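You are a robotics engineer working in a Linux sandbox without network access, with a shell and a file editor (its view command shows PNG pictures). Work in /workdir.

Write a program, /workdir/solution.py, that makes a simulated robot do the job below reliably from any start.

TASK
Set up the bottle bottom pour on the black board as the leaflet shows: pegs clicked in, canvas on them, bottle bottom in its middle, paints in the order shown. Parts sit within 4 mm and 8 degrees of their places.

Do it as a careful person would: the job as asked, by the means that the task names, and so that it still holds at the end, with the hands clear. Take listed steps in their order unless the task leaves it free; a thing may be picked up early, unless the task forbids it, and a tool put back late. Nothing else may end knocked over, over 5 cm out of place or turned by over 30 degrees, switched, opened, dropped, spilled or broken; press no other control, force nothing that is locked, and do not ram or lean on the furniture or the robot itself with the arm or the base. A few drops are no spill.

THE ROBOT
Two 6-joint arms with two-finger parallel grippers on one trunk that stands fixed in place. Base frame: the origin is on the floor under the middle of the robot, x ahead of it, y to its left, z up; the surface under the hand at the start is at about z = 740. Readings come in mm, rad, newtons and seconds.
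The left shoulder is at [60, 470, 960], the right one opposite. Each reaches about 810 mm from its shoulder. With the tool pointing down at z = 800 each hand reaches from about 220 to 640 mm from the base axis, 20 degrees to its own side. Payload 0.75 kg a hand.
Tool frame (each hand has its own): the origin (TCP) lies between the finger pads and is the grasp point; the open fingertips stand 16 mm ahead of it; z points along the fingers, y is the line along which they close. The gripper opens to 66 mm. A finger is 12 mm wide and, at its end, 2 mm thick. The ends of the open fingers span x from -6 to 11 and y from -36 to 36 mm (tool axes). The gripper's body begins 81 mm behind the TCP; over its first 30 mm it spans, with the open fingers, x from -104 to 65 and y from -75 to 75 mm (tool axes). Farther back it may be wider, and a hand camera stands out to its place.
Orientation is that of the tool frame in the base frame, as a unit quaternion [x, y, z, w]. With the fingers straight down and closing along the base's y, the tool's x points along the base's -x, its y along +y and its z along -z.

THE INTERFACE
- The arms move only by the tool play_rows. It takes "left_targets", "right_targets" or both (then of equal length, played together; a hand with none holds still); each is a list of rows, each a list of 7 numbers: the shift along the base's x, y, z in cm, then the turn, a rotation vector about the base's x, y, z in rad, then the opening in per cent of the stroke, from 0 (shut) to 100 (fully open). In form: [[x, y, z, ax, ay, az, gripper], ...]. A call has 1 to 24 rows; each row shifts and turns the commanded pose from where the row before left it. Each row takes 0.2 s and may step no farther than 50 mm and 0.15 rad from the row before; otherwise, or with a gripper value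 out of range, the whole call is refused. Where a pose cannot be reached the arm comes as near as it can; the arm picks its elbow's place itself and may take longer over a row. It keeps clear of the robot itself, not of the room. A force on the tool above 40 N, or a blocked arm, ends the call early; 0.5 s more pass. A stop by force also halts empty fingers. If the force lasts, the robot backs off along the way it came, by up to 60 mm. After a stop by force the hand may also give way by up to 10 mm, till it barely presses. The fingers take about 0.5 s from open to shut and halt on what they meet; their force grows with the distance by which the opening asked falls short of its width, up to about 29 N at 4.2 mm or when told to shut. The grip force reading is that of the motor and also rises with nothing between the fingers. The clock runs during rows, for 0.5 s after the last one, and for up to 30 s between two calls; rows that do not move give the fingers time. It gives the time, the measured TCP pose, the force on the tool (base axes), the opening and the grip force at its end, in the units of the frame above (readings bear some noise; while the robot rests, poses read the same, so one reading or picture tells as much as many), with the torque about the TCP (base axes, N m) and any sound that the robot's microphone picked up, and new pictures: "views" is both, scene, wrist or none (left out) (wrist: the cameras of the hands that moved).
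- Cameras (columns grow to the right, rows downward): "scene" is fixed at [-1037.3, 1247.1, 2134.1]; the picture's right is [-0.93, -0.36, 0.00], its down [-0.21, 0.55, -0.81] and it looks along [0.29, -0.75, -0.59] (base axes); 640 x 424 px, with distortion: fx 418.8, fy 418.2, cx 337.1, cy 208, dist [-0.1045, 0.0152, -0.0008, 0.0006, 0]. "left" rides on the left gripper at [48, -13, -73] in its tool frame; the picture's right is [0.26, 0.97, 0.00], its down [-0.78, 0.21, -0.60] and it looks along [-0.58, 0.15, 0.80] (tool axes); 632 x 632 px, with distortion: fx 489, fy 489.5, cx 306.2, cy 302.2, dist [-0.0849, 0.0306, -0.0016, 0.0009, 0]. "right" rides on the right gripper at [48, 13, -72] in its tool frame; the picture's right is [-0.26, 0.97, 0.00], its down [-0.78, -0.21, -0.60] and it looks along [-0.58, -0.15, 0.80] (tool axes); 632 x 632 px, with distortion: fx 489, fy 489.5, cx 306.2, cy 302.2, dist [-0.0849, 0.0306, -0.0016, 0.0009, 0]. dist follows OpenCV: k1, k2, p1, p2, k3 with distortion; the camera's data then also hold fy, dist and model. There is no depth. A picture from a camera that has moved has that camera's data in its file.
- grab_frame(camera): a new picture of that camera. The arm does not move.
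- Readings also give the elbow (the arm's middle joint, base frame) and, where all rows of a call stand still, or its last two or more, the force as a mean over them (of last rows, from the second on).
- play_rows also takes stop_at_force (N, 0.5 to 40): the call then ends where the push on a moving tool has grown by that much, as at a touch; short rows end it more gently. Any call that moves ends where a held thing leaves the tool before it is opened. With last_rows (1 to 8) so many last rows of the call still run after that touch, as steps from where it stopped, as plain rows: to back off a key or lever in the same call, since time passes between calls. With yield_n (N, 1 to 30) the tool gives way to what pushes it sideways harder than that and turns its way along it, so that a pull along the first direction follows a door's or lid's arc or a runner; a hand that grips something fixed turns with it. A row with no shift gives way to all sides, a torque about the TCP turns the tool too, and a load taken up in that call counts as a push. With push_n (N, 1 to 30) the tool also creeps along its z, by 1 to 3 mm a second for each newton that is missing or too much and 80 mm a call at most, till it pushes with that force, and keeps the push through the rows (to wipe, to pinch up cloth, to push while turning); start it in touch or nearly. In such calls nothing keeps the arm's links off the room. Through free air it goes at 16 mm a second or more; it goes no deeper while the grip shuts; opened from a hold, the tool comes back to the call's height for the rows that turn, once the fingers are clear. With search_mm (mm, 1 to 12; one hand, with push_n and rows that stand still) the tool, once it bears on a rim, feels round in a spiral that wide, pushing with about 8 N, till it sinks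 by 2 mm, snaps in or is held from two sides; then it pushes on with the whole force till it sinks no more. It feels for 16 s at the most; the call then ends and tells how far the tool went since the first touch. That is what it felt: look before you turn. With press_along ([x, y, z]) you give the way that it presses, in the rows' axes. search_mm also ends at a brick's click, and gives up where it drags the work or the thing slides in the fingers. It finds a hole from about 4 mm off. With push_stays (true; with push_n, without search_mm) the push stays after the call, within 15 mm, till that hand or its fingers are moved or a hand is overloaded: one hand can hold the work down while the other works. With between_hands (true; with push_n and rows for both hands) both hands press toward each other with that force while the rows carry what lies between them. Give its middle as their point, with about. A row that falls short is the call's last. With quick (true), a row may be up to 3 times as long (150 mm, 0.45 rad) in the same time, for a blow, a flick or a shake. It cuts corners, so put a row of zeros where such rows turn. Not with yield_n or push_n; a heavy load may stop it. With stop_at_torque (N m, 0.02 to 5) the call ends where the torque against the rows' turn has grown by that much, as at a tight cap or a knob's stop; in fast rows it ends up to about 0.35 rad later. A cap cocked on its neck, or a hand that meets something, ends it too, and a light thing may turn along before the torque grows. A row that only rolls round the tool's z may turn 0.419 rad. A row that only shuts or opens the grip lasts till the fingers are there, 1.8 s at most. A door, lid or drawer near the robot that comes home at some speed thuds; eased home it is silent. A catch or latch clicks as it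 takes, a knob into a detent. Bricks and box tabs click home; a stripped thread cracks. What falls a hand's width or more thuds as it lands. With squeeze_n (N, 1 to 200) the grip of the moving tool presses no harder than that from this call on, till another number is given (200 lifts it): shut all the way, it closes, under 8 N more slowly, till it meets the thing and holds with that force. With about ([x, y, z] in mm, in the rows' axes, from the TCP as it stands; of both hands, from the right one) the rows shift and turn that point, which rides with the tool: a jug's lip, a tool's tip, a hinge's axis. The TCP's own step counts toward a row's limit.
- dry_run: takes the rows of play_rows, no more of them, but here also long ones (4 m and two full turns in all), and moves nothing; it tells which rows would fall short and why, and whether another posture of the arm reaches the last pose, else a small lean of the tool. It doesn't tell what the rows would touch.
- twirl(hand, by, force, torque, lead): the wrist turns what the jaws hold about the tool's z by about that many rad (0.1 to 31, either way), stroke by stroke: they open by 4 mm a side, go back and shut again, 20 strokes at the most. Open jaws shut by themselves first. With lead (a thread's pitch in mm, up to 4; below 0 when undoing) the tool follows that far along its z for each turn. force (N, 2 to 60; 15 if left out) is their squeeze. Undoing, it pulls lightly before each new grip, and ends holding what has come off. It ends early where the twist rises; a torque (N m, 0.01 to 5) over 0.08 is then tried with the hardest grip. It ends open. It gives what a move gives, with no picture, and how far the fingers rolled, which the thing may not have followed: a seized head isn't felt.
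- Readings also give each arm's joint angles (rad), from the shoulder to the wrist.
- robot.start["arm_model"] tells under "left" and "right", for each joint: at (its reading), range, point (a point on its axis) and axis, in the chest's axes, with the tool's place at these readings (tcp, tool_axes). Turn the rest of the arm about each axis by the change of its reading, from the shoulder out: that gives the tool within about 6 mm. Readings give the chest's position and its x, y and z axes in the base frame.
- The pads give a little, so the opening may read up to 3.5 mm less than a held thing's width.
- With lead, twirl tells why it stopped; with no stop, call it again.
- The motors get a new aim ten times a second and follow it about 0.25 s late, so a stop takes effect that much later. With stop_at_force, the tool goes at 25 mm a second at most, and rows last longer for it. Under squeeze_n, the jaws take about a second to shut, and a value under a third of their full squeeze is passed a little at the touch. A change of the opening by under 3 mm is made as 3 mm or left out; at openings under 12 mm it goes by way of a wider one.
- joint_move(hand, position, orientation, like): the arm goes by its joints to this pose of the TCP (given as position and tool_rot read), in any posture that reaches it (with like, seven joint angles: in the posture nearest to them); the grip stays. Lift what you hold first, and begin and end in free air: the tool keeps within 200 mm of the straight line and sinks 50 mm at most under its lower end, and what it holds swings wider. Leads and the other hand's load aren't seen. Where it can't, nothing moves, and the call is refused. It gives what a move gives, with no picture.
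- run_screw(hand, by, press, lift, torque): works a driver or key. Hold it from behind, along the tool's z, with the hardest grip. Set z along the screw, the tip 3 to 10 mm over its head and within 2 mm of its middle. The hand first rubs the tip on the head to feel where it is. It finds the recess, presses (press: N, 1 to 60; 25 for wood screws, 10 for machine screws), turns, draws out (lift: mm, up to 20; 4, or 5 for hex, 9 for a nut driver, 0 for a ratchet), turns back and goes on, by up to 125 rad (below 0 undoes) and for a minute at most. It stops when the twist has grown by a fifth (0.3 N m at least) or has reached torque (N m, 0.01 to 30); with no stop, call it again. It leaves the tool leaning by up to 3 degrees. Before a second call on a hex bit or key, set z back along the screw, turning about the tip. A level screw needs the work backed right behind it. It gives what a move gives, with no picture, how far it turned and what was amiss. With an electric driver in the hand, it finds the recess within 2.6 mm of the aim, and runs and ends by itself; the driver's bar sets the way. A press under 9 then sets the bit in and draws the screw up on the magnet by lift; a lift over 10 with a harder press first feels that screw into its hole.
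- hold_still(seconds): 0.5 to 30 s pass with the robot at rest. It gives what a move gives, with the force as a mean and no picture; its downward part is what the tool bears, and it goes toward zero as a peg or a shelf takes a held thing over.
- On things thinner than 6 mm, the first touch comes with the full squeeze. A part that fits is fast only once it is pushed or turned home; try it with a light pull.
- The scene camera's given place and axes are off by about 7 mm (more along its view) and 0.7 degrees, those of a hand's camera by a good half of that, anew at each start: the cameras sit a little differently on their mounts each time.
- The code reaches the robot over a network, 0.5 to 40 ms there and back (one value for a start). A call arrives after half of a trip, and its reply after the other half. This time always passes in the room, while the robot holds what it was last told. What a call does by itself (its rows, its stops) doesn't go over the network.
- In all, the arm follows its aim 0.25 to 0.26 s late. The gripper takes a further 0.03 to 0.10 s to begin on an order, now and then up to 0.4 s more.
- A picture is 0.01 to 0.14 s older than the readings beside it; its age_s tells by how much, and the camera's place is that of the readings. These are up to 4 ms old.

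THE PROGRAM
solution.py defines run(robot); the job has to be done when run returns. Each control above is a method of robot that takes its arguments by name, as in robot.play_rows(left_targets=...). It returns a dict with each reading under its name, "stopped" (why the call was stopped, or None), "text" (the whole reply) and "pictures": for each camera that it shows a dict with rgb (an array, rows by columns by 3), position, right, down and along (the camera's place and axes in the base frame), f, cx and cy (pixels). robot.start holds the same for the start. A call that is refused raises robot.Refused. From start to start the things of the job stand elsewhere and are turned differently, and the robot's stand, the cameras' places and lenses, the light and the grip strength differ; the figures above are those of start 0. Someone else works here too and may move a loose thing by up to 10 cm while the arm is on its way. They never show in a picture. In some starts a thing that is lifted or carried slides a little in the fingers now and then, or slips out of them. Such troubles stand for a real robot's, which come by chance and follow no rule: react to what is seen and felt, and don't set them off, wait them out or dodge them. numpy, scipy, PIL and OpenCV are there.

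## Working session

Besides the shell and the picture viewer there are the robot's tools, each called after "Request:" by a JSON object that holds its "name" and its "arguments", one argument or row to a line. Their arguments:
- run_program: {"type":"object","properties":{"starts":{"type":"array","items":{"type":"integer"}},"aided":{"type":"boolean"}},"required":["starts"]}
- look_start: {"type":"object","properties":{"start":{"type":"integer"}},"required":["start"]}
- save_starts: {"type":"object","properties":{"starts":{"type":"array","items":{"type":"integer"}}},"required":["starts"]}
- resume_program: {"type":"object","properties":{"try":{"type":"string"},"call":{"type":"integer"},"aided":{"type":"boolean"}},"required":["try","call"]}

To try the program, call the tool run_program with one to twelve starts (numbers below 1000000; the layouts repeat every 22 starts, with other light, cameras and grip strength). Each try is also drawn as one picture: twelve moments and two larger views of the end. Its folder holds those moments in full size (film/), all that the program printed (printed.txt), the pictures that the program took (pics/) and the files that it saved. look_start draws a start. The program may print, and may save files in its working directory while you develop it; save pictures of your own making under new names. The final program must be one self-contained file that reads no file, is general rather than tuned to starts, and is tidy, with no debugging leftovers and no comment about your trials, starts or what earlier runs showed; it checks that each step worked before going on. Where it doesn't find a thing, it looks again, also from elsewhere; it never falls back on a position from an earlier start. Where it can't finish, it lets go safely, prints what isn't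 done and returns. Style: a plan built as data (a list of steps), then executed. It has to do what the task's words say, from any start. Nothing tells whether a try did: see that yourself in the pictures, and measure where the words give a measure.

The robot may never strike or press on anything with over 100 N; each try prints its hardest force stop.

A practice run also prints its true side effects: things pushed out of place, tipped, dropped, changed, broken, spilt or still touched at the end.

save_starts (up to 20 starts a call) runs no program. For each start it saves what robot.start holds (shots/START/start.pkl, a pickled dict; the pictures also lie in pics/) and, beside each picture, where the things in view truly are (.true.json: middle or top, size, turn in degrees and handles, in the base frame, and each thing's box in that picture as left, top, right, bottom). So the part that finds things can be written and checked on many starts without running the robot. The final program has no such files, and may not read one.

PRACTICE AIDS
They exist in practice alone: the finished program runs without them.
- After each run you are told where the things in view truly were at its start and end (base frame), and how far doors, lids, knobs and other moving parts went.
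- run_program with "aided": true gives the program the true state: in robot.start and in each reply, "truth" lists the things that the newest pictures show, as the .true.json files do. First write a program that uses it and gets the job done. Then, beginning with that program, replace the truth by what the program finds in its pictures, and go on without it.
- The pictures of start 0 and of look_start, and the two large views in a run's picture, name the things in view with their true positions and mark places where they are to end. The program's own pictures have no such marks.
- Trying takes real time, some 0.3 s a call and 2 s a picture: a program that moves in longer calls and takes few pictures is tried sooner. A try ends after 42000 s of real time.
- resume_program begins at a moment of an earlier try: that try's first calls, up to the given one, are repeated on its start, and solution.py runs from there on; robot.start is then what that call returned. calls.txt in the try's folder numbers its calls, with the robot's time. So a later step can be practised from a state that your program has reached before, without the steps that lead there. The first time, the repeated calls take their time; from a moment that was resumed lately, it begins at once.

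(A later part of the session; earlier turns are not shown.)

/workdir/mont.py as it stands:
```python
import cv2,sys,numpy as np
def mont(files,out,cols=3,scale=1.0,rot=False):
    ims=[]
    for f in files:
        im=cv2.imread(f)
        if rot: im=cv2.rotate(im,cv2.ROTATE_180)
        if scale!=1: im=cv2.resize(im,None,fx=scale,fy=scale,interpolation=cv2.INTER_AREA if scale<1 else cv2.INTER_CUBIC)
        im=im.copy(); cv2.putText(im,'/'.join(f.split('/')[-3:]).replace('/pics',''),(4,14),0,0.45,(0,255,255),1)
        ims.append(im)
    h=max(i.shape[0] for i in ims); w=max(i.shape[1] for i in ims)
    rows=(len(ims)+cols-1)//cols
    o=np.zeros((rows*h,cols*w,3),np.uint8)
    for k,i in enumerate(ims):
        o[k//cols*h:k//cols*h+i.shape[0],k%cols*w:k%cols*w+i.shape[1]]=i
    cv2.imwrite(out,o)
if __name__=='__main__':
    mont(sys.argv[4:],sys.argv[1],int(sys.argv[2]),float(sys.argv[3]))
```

Request:
{"name": "run_program", "arguments": {
  "starts": [12]
}}

```text
start 12: the program ran to its end; ended at 181 s after 149 calls; force stops 0; side effects: none; picture: runs/008_start12/film.png
truly, at the start (base frame, mm): black pouring board middle [448.0, 0.0, 750.0], turned -90.0 degrees; small blank canvas middle [498.0, 300.0, 787.0], turned -90.0 degrees; small bottle bottom middle [305.0, -274.0, 762.0], turned -6.0 degrees; navy paint pot middle [533.0, -298.0, 775.0], turned 84.0 degrees; white paint pot middle [431.0, -198.0, 775.0], turned 85.0 degrees; turquoise paint pot middle [303.0, -386.0, 775.0], turned -118.0 degrees; green paint pot middle [509.0, -220.0, 775.0], turned 116.0 degrees; yellow paint pot middle [645.0, -198.0, 760.0], turned -62.0 degrees; red peg middle [266.0, 428.0, 750.0], turned 150.0 degrees; red peg middle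 [279.0, 348.0, 750.0], turned -155.0 degrees; red peg middle [310.0, 162.0, 749.0], turned 81.0 degrees; red peg middle [356.0, 450.0, 749.0], turned 111.0 degrees; paint pot board middle [448.0, -300.0, 744.0], turned -90.0 degrees; canvas board middle [448.0, 300.0, 759.0], turned -90.0 degrees
truly, at the end (base frame, mm): black pouring board middle [448.0, 0.0, 750.0], turned -90.0 degrees; small blank canvas middle [498.0, 300.0, 787.0], turned -90.0 degrees; small bottle bottom middle [305.0, -274.0, 762.0], turned -6.0 degrees; navy paint pot middle [533.0, -298.0, 775.0], turned 84.0 degrees; white paint pot middle [431.0, -198.0, 775.0], turned 85.0 degrees; turquoise paint pot middle [303.0, -386.0, 775.0], turned -118.0 degrees; green paint pot middle [509.0, -220.0, 775.0], turned 116.0 degrees; yellow paint pot middle [645.0, -198.0, 760.0], turned -62.0 degrees; red peg middle [266.0, 428.0, 750.0], turned 150.0 degrees; red peg middle [279.0, 348.0, 750.0], turned -155.0 degrees; red peg middle [310.0, 162.0, 749.0], turned 81.0 degrees; red peg middle [356.0, 450.0, 749.0], turned 111.0 degrees; canvas board middle [448.0, 300.0, 759.0], turned -90.0 degrees; paint pot board middle [448.0, -300.0, 744.0], turned -90.0 degrees
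[ 2  4  6  7  9  4 -2  2  6  3  7  2  6 -4 -3  1  5 -2  1  3 -2  0  1  1]]
0.012
[[-5 -3 -1 -1  0 -2  0 -2]
 [29 17  5  4  6  2  3  3]
 [ 6  9  7  9 10 13 11 15]
 [ 2  0 -5 -5 -5 -3 -4 -2]
 [-3 -4  0 -4 -3 -7 -3 -8]
 [-4 -2  0  2  4 -6  3  1]]
jm [ 3.25  6.34  9.7  -3.23  2.71  2.03]
  zero [ 3.25  8.34  9.7  -3.23  2.71  2.03]
0.004
[[ -1  -2  -2  -5  -2  -4  -3  -5  -2  -4  -5  -2   0  -3]
 [  6   7   5   6   5   8   8   7   9   8   7   9   8   9]
 [ 12   9  13  14  14   6   8  11  11   8  12   8  10  12]
 [-12  -1 -10   3  -1  -6  -7   5  -6   2  -2  -8 -12   0]
 [ -3  -1  -5  -2  -6   7   1   1  -3  -2  -6   2  -3  -7]
 [ 12   8  11  -2   3   8   7   0   6   4   0  10  11   2]]
-0.004
[[  1   4   2   3   3   2   4   3   4   1   1   2   0  -1   1   0   1   1   2   4   3   5   4   3]
 [ 13  17  21  25  29  33  36  40  44  46  50  50  49  48  49  47  48  48  51  49  50  50  49  46]
 [  8   4   0   3   1  -2   0  -3  -1  -2  -1  -3   0   0  -1   2   0  -1  -5  -3  -7  -6  -5   2]
 [  4   5   3   0  -1   8 -14  -3  -1  10   7   3   3  11   3  19  14  13  12  -9   2   1 -11  14]
 [  0  -5   1   0   4   4   1   5   4   6   5   7   3   5   9   2   5   9  11   6  10  12  11   3]
 [ -1   1   3   0  -1  -7  16  13   5  -5  -1   3  -4  -7   1 -15 -12  -8  -6   7   2   6  12 -10]]
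0.012
[[ -2  -2  -4  -7  -2  -3  -3  -3]
 [ 34  22  10   2   5   6   7   4]
 [  7   6  15  18  13  14  12  16]
 [-14 -13  -8  17  -9   3   0   0]
 [  5   2  -2  -8  -1  -6  -2  -9]
 [ 12  11   2 -17   6  -2   5   3]]
jm [ 2.79 27.51 -1.63 -0.   -4.47  8.06]
  zero [ 2.79 27.51 -1.63 -0.   -4.47  8.06]
0.004
[[-1  0  0 -1  2 -4 -1 -5 -2 -2  1 -1 -4 -1]
 [22 18 14 10  6  2 -2  1 -3  0  1 -1  2 -2]
 [ 3  6 10 10 12 11 12 11 13 12  9 13 11 15]
 [-1 -1 -3 -6 -3 -1 -5  1 -3  2 -2  3 -1 -5]
 [-3 -3 -4 -4 -5 -2 -6 -4 -7 -5 -1 -5 -4 -6]
 [ 4  0 -1 -1  4 -6 -3 -5 -2 -4 -1 -3 -6 -3]]
-0.004
[[ 0  0  3  0  0 -1 -1 -2 -3  1  3  2  2  3  4  1 -2  2  2  1  5  2 -5 -1]
 [ 2  6 10 14 18 22 26 28 27 31 30 28 31 28 26 27 26 26 27 29 28 28 32 31]
 [10  4  2 -2 -5 -7  0 -3 -1 -5 -4 -7 -7 -1 -5 -5 -4 -4 -5 -9 -4 -6 -9 -7]
 [-1  3  3  5  4  8  5  7  6  5  4  6  6  2  2  3  7 -1  3  7  0  4  8  2]
 [-2  2  1  5  7 10  1  5  2  6  2  6 10  0  4  8  5  7  7 11  1  5  9  8]
 [ 0  0  4  3  0 -1 -4  0 -7 -3  1  3 -1  1  3 -1 -1  1  2  2  5  3 -5 -4]]
0.012
[[-6  2 -2 -2  0 -3 -4 -1]
 [19  7 -1  2  1  4 -1  3]
 [ 5  8 11  7  9  5  7  7]
 [ 4 -5  2 -3 -6  1  0 -5]
 [ 1  2 -5 -1 -3  1 -1  1]
 [-4  7 -2  0  4 -3 -3  4]]
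```

```bash
cd /workdir; cat runs/008_start12/printed.txt | head -70
```

```text
jm [ 3.98 14.9  -2.99 -5.68  8.45  6.95]
  zero [ 3.98 14.9  -2.99 -5.68  8.45  6.95]
0.004
[[  0  -2   1  -2  -2  -3  -3  -4  -1  -1  -3  -1  -3  -3]
 [ 13   9   5   1   0   3   3   2   4   1   3   4   2   5]
 [  1   5   7  11  12   9  11  12  10  13  13  15  16  13]
 [ -1  -3  -7  -8  -8  -2  -2  -4  -5  -7  -1  -3  -5   1]
 [  2   3  -1  -1  -3   1  -1  -1  -4  -8  -6 -10 -11  -8]
 [  1  -3   0   5   1  -2  -6   1   0  -2  -2  -1  -3  -2]]
-0.004
[[ 1  3  3  4  5  0  0  4  5  2  2  1  2  0  1  1  2  1 -1  0  0  1  1  0]
 [ 9 13 17 21 25 29 33 35 39 39 40 40 39 38 35 37 34 36 37 38 35 39 41 41]
 [ 7  3 -1 -5  2 -1 -5 -5 -2 -4 -5 -5 -6 -1  0 -2 -1 -1  0 -1 -1 -2 -4 -4]
 [ 4 -3  1 -2  0  4  7  0 -1  3  2  0 -1  3  4  2  3  5  6  6  9  4  8  8]
 [-2  2  6  8 -2  2  6  7  4  8  6  9 11  1  3  4  6  5  3  4  4  1  5  6]
 [ 2  4  6  7  9  4 -2  2  6  3  7  2  6 -4 -3  1  5 -2  1  3 -2  0  1  1]]
0.012
[[-5 -3 -1 -1  0 -2  0 -2]
 [29 17  5  4  6  2  3  3]
 [ 6  9  7  9 10 13 11 15]
 [ 2  0 -5 -5 -5 -3 -4 -2]
 [-3 -4  0 -4 -3 -7 -3 -8]
 [-4 -2  0  2  4 -6  3  1]]
jm [ 3.25  6.34  9.7  -3.23  2.71  2.03]
  zero [ 3.25  8.34  9.7  -3.23  2.71  2.03]
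0.004
[[ -1  -2  -2  -5  -2  -4  -3  -5  -2  -4  -5  -2   0  -3]
 [  6   7   5   6   5   8   8   7   9   8   7   9   8   9]
 [ 12   9  13  14  14   6   8  11  11   8  12   8  10  12]
 [-12  -1 -10   3  -1  -6  -7   5  -6   2  -2  -8 -12   0]
 [ -3  -1  -5  -2  -6   7   1   1  -3  -2  -6   2  -3  -7]
 [ 12   8  11  -2   3   8   7   0   6   4   0  10  11   2]]
-0.004
[[  1   4   2   3   3   2   4   3   4   1   1   2   0  -1   1   0   1   1   2   4   3   5   4   3]
 [ 13  17  21  25  29  33  36  40  44  46  50  50  49  48  49  47  48  48  51  49  50  50  49  46]
 [  8   4   0   3   1  -2   0  -3  -1  -2  -1  -3   0   0  -1   2   0  -1  -5  -3  -7  -6  -5   2]
 [  4   5   3   0  -1   8 -14  -3  -1  10   7   3   3  11   3  19  14  13  12  -9   2   1 -11  14]
 [  0  -5   1   0   4   4   1   5   4   6   5   7   3   5   9   2   5   9  11   6  10  12  11   3]
 [ -1   1   3   0  -1  -7  16  13   5  -5  -1   3  -4  -7   1 -15 -12  -8  -6   7   2   6  12 -10]]
0.012
[[ -2  -2  -4  -7  -2  -3  -3  -3]
 [ 34  22  10   2   5   6   7   4]
 [  7   6  15  18  13  14  12  16]
 [-14 -13  -8  17  -9   3   0   0]
 [  5   2  -2  -8  -1  -6  -2  -9]
 [ 12  11   2 -17   6  -2   5   3]]
jm [ 2.79 27.51 -1.63 -0.   -4.47  8.06]
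  zero [ 2.79 27.51 -1.63 -0.   -4.47  8.06]
0.004
[[-1  0  0 -1  2 -4 -1 -5 -2 -2  1 -1 -4 -1]
 [22 18 14 10  6  2 -2  1 -3  0  1 -1  2 -2]
 [ 3  6 10 10 12 11 12 11 13 12  9 13 11 15]
 [-1 -1 -3 -6 -3 -1 -5  1 -3  2 -2  3 -1 -5]
 [-3 -3 -4 -4 -5 -2 -6 -4 -7 -5 -1 -5 -4 -6]
 [ 4  0 -1 -1  4 -6 -3 -5 -2 -4 -1 -3 -6 -3]]
-0.004
[[ 0  0  3  0  0 -1 -1 -2 -3  1  3  2  2  3  4  1 -2  2  2  1  5  2 -5 -1]
 [ 2  6 10 14 18 22 26 28 27 31 30 28 31 28 26 27 26 26 27 29 28 28 32 31]
 [10  4  2 -2 -5 -7  0 -3 -1 -5 -4 -7 -7 -1 -5 -5 -4 -4 -5 -9 -4 -6 -9 -7]
 [-1  3  3  5  4  8  5  7  6  5  4  6  6  2  2  3  7 -1  3  7  0  4  8  2]
 [-2  2  1  5  7 10  1  5  2  6  2  6 10  0  4  8  5  7  7 11  1  5  9  8]
 [ 0  0  4  3  0 -1 -4  0 -7 -3  1  3 -1  1  3 -1 -1  1  2  2  5  3 -5 -4]]
0.012
[[-6  2 -2 -2  0 -3 -4 -1]
 [19  7 -1  2  1  4 -1  3]
 [ 5  8 11  7  9  5  7  7]
 [ 4 -5  2 -3 -6  1  0 -5]
 [ 1  2 -5 -1 -3  1 -1  1]
 [-4  7 -2  0  4 -3 -3  4]]
```

```bash
cd /workdir; ls; wc -l src/* *.py
```

```text
an.py
ba.py
bfit.py
cal.py
cal2.py
dev.py
fing.py
fr.py
mont.py
pics
runs
shots
solution.py
src
start0
tab.py
tc.py
v
   24 src/e1.py
   17 src/e2.py
   24 src/e3.py
   30 src/e4.py
   16 src/e5.py
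   76 src/x_core.py
    7 an.py
   11 ba.py
   78 bfit.py
   31 cal.py
   32 cal2.py
   15 dev.py
   60 fing.py
   16 fr.py
   17 mont.py
   92 solution.py
   11 tab.py
   18 tc.py
  575 total
```

```bash
cd /workdir; cat src/x_core.py; cat dev.py; cat bfit.py
```

```text
import math, pickle, time
import numpy as np, cv2
from scipy.spatial.transform import Rotation as Rot
np.set_printoptions(precision=2, suppress=True, linewidth=160)
def rx(a): c,s=math.cos(a),math.sin(a); return np.array([[1,0,0],[0,c,-s],[0,s,c]])
def ry(a): c,s=math.cos(a),math.sin(a); return np.array([[c,0,s],[0,1,0],[-s,0,c]])
def rz(a): c,s=math.cos(a),math.sin(a); return np.array([[c,-s,0],[s,c,0],[0,0,1]])
DOWN=np.diag([-1.,1,-1]); D=math.radians
SH={'left':np.array([60,470,960.]),'right':np.array([60,-470,960.])}
def tool(az,tilt,roll=0): return rz(D(az))@ry(-D(tilt))@DOWN@rz(D(roll))
def rv(R): return Rot.from_matrix(R).as_rotvec()
class X:
    def __init__(s,robot):
        s.r=robot; s.last=robot.start; s.log=[]; s.cmd={}; s.grip={}
        for h in SH:
            s.cmd[h]=s.read(h); s.grip[h]=100. if s.last[h+'_finger_gap']>60 else 0.
    def read(s,h): return np.array(s.last[h+'_position'],float),Rot.from_quat(s.last[h+'_tool_rot']).as_matrix()
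    def take(s,rep,tag=''):
        s.last=dict(s.last,**rep); s.log.append((tag,rep,{h:(c[0].copy(),c[1].copy()) for h,c in s.cmd.items()})); return rep
    def move(s,h,p=None,R=None,g=None,step=30,rstep=0.12,views='none',tag='',wait=1,**kw):
        p0,R0=s.cmd[h]; p=p0 if p is None else np.array(p,float); R=R0 if R is None else R
        if g is not None: s.grip[h]=g
        w=rv(R@R0.T); n=max(1,math.ceil(np.linalg.norm(p-p0)/step),math.ceil(np.linalg.norm(w)/rstep))
        rows=[list((p-p0)/n/10)+list(w/n)+[s.grip[h]]]*n+[[0]*6+[s.grip[h]]]*wait
        s.cmd[h]=(p,R)
        while rows:
            part,rows=rows[:24],rows[24:]
            k=dict(kw)
            if not rows and views!='none': k['views']=views
            rep=s.take(s.r.play_rows(**{h+'_targets':[[float(v) for v in r] for r in part]},**k),tag if not rows else '')
            if rep['stopped']: print('STOP',rep['stopped']); break
        return rep
    def show(s,h,t=''):
        p,R=s.read(h); print(t,h,'t=%.1f'%s.last['time'],'cmd',s.cmd[h][0],'err',p-s.cmd[h][0],np.degrees(rv(R@s.cmd[h][1].T)),'F',s.last[h+'_force'],'gap',s.last[h+'_finger_gap'],'q',s.last[h+'_joint angles'])
    def save(s):
        pickle.dump((s.r.start,s.log),open('log.pkl','wb'))
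LIM=np.array([[-3.054,3.054],[-1.815,1.221],[0.035,3.106],[-3.054,3.054],[-1.832,2.199],[-3.054,3.054]])
SG={'left':np.array([-1,1,1,-1,1,-1.]),'right':np.ones(6)}
LT=199.7
def fk(h,q):
    A=rz(q[0]); el=SH[h]+A@ry(q[1])@[60,0,300.]; F=A@ry(q[1]+q[2]); w=el+300*F[:,2]
    R=F@rz(q[3])@ry(q[4])@rz(q[5]); return w+LT*R[:,2],R
def ik(h,p,R,flip=False):
    w=np.array(p,float)-LT*R[:,2]-SH[h]; a=math.atan2(w[1],w[0]); r=math.hypot(w[0],w[1]); d=np.linalg.norm(w)
    L=math.hypot(60,300); c=(d*d-L*L-9e4)/(600*L)
    if abs(c)>1: return None
    b=math.acos(c); off=math.atan2(60,300)
    s=math.atan2(r,w[2])-math.atan2(300*math.sin(b),L+300*math.cos(b))-off; e=b+off
    M=(rz(a)@ry(s+e)).T@R
    w5=math.acos(np.clip(M[2,2],-1,1)); r4=math.atan2(M[1,2],M[0,2]); t=math.atan2(M[2,1],-M[2,0])
    if flip: w5=-w5; r4=r4-math.copysign(math.pi,r4); t=t-math.copysign(math.pi,t)
    q=np.array([a,s,e,r4,w5,t])
    return q if (q>LIM[:,0]).all() and (q<LIM[:,1]).all() else None
def joints(rep,h): return np.array(rep[h+'_joint angles'])[[0,1,3,4,5,6]]*SG[h]
def jmove(x,h,q,views='none',tag='',g=None,wait=1,rate=0.1):
    q0=ik(h,*x.cmd[h]); n=max(1,math.ceil(np.abs(q-q0).max()/rate))
    if g is not None: x.grip[h]=g
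    while True:
        P=[fk(h,q0+(q-q0)*k/n) for k in range(n+1)]
        rows=[list((b[0]-a[0])/10)+list(rv(b[1]@a[1].T))+[x.grip[h]] for a,b in zip(P,P[1:])]
        if max(np.linalg.norm(r[:3]) for r in rows)<4.5 and max(np.linalg.norm(r[3:6]) for r in rows)<0.14: break
        n+=1
    rows+=[[0]*6+[x.grip[h]]]*wait; x.cmd[h]=P[-1]
    while rows:
        part,rows=rows[:24],rows[24:]; k={}
        if not rows and views!='none': k['views']=views
        rep=x.take(x.r.play_rows(**{h+'_targets':[[float(v) for v in r] for r in part]},**k),tag if not rows else '')
        if rep['stopped'] or 'out of reach' in rep['text']: print('STOP',rep['text'][:300]); break
    return rep
def go(x,h,p,R,**k):
    q=ik(h,p,R)
    if q is None: print('no ik',h,p); return None
    return jmove(x,h,q,**k)
def lookpose(h,tgt,dist,az,tilt,roll):
    s=1 if h=='left' else -1; R=tool(az,tilt,roll); a=R@np.array([-.58,.15*s,.8])
    return np.array(tgt,float)-a*dist-R@np.array([48,-13*s,-73.]),R
import pickle,glob,sys
exec(open('/workdir/src/x_core.py').read())
from mont import mont
def load(run):
    return pickle.load(open(f'/workdir/runs/{run}/log.pkl','rb'))
def Kof(p): return np.array([[p['f'],0,p['cx']],[0,p['fy'],p['cy']],[0,0,1]]),np.array(p['dist'],float)
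def Rof(p):
    R=np.array([p['right'],p['down'],p['along']]).T; u,_,v=np.linalg.svd(R); return u@v
def proj(p,P,R=None,t=None):
    R=Rof(p) if R is None else R; t=np.array(p['position']) if t is None else t
    c=(np.asarray(P,float).reshape(-1,3)-t)@R; x=c[:,0]/c[:,2]; y=c[:,1]/c[:,2]; k1,k2,p1,p2,_=p['dist']
    r=x*x+y*y; f=1+k1*r+k2*r*r
    uv=np.stack([p['f']*(x*f+2*p1*x*y+p2*(r+2*x*x))+p['cx'],p['fy']*(y*f+p1*(r+2*y*y)+2*p2*x*y)+p['cy']],1)
    uv[c[:,2]<1]=-1e4
    return uv
from dev import *
from scipy.optimize import least_squares
G=dict(sq=78.1,sv=-50.,hole=62.,hr=5.7,pitch=58.,kv=102.,kr=21.1)
def marks(G=G,edge=False):
    P=[];N=[];W=[];K=[]
    s=np.linspace(-G['sq']+5,G['sq']-5,30)
    for n in ((1,0),(-1,0),(0,1),(0,-1)):
        n=np.array(n,float); t=np.array([-n[1],n[0]])
        for a in s: P.append(n*G['sq']+a*t+[0,G['sv']]); N.append(n); W.append(2.5); K.append(0)
    for cx in (-1,1):
        for cy in (-1,1):
            for a in np.arange(12)*np.pi/6:
                n=np.array([np.cos(a),np.sin(a)]); P.append(n*G['hr']+[cx*G['hole'],cy*G['hole']+G['sv']]); N.append(n); W.append(1.5); K.append(1)
    for k in range(-2,3):
        for a in np.arange(24)*np.pi/12:
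            n=np.array([np.cos(a),np.sin(a)]); P.append(n*G['kr']+[k*G['pitch'],G['kv']]); N.append(n); W.append(1.5); K.append(2)
    if edge:
        for n in ((1,0),(-1,0),(0,1),(0,-1)):
            n=np.array(n,float); t=np.array([-n[1],n[0]])
            for a in np.linspace(-140,140,30): P.append(n*150+a*t); N.append(n); W.append(0); K.append(3)
    z=np.zeros((len(P),1))
    return np.hstack([P,z]),np.hstack([N,z]),np.array(W),np.array(K)
def samp(im,uv):
    uv=uv.astype(np.float32); return cv2.remap(im,uv[...,0],uv[...,1],cv2.INTER_LINEAR,borderMode=cv2.BORDER_CONSTANT,borderValue=np.nan)
def coarse(p,gray,R,t):
    g=np.mgrid[-230:230:1.5,-230:230:1.5]; Q=np.stack([g[1],g[0],0*g[0]],-1)
    im=samp(gray,proj(p,Q,R,t).reshape(*Q.shape[:2],2)); ok=np.isfinite(im); im=np.where(ok,im,255).astype(np.float32)
    top=cv2.morphologyEx(im,cv2.MORPH_TOPHAT,np.ones((5,5))); top=np.clip(top-6,0,30)*cv2.erode(ok.astype(np.uint8),np.ones((7,7)))
    top=cv2.GaussianBlur(top,(0,0),1.2); top-=cv2.GaussianBlur(top,(0,0),6)
    P=marks()[0]; best=(-1,)
    for sc in (0.92,0.96,1,1.04,1.08):
        for a in np.radians(np.arange(-10,10.1,2)):
            T=np.zeros((230,230),np.float32); q=np.round((P@rz(a).T)[:,:2]*sc/1.5+115).astype(int); T[q[:,1],q[:,0]]=1
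            m=cv2.matchTemplate(top,T,cv2.TM_CCORR); _,v,_,l=cv2.minMaxLoc(m)
            if v>best[0]: best=(v,a,sc,(np.array(l)+115)*1.5-230)
    v,a,sc,o=best
    return rz(a).T@R, rz(a).T@(t-[*o,0])/sc, v
def ridges(p,gray,R,t,span,M):
    P,N,W,K=M; d=np.arange(-span-4,span+4.01,0.25)
    uv=proj(p,P[:,None]+d[None,:,None]*N[:,None],R,t).reshape(len(P),len(d),2); I=samp(gray,uv)
    px=np.linalg.norm(uv[:,len(d)//2+2]-uv[:,len(d)//2-2],axis=1)
    out=[]
    for i in range(len(P)):
        if not np.isfinite(I[i]).all(): continue
        if K[i]==3:
            gr=np.gradient(I[i])[16:-16]; j=gr.argmax()
            if gr[j]*4/px[i]>8 and 1<j<len(gr)-2:
                w=np.clip(gr-gr[j]/2,0,None); out.append((i,(w*d[16:-16]).sum()/w.sum()))
            continue
        k=int(np.clip(round((W[i]/2+2/px[i])*4),5,15)); s=I[i,16:-16]-np.maximum(I[i,16-k:-16-k],I[i,16+k:len(d)-16+k]); j=s.argmax()
        if s[j]<12: continue
        j+=16; seg=I[i,j-k:j+k+1]; w=np.clip(seg-(seg.max()+max(seg[0],seg[-1]))/2,0,None)
        out.append((i,d[j]+(w*np.arange(-k,k+1)).sum()/max(w.sum(),1e-6)*0.25))
    idx=np.array([o[0] for o in out],int); off=np.array([o[1] for o in out])
    return idx,proj(p,P[idx]+off[:,None]*N[idx],R,t)
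def resid(p,M,idx,uv,R,t):
    P,N=M[0][idx],M[1][idx]; a=proj(p,P,R,t); b=proj(p,P+0.1*np.cross(N,[0,0,1]),R,t)-a; b/=np.linalg.norm(b,axis=1)[:,None]
    return (uv-a)[:,0]*b[:,1]-(uv-a)[:,1]*b[:,0]
def fit(p,c,yaw,edge=False):
    gray=p['rgb'].min(2).astype(np.float32); A=rz(yaw); R=A.T@Rof(p); t=A.T@(p['position']-c)
    R,t,v=coarse(p,gray,R,t); M=marks()
    for span in (7,5,3,1.5,1.5):
        idx,uv=ridges(p,gray,R,t,span,M)
        s=least_squares(lambda x:resid(p,M,idx,uv,Rot.from_rotvec(x[:3]/300).as_matrix()@R,t+x[3:]),np.zeros(6),loss='cauchy',f_scale=span/3)
        R=Rot.from_rotvec(s.x[:3]/300).as_matrix()@R; t=t+s.x[3:]
    if edge: M=marks(edge=True); idx,uv=ridges(p,gray,R,t,2.5,M)
    r=resid(p,M,idx,uv,R,t)
    return dict(R=R,t=t,idx=idx,uv=uv,n=(abs(r)<1).sum(),rms=np.median(abs(r)),v=v,cov=np.sqrt(np.diag(np.linalg.inv(s.jac.T@s.jac))))
if __name__=='__main__':
    res={}
    for run in sys.argv[1:]:
        st,log=load(run); B=[t for t in st['truth'] if 'black' in t['name']][0]; c=np.array(B['centre'][:2]+[761.]); yaw=D(B['yaw']); A=rz(yaw); out=[]
        for tag,r,cmd in log:
            if tag!='cal' or not r.get('pictures'): continue
            for h,p in r['pictures'].items():
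                f=fit(p,c,yaw,True); f.update(h=h,p={k:v for k,v in p.items() if k!='rgb'},q=joints(r,h),qc=ik(h,*cmd[h]),c=c,yaw=yaw,pos=np.array(r[h+'_position']),rot=Rot.from_quat(r[h+'_tool_rot']).as_matrix()); out.append(f)
        print(run,[(f['n'],round(f['rms'],2)) for f in out].__repr__().replace('np.int64','').replace('np.float64','').replace('(','').replace(')',''))
        pickle.dump(out,open(f'runs/{run}/fits.pkl','wb'))
```

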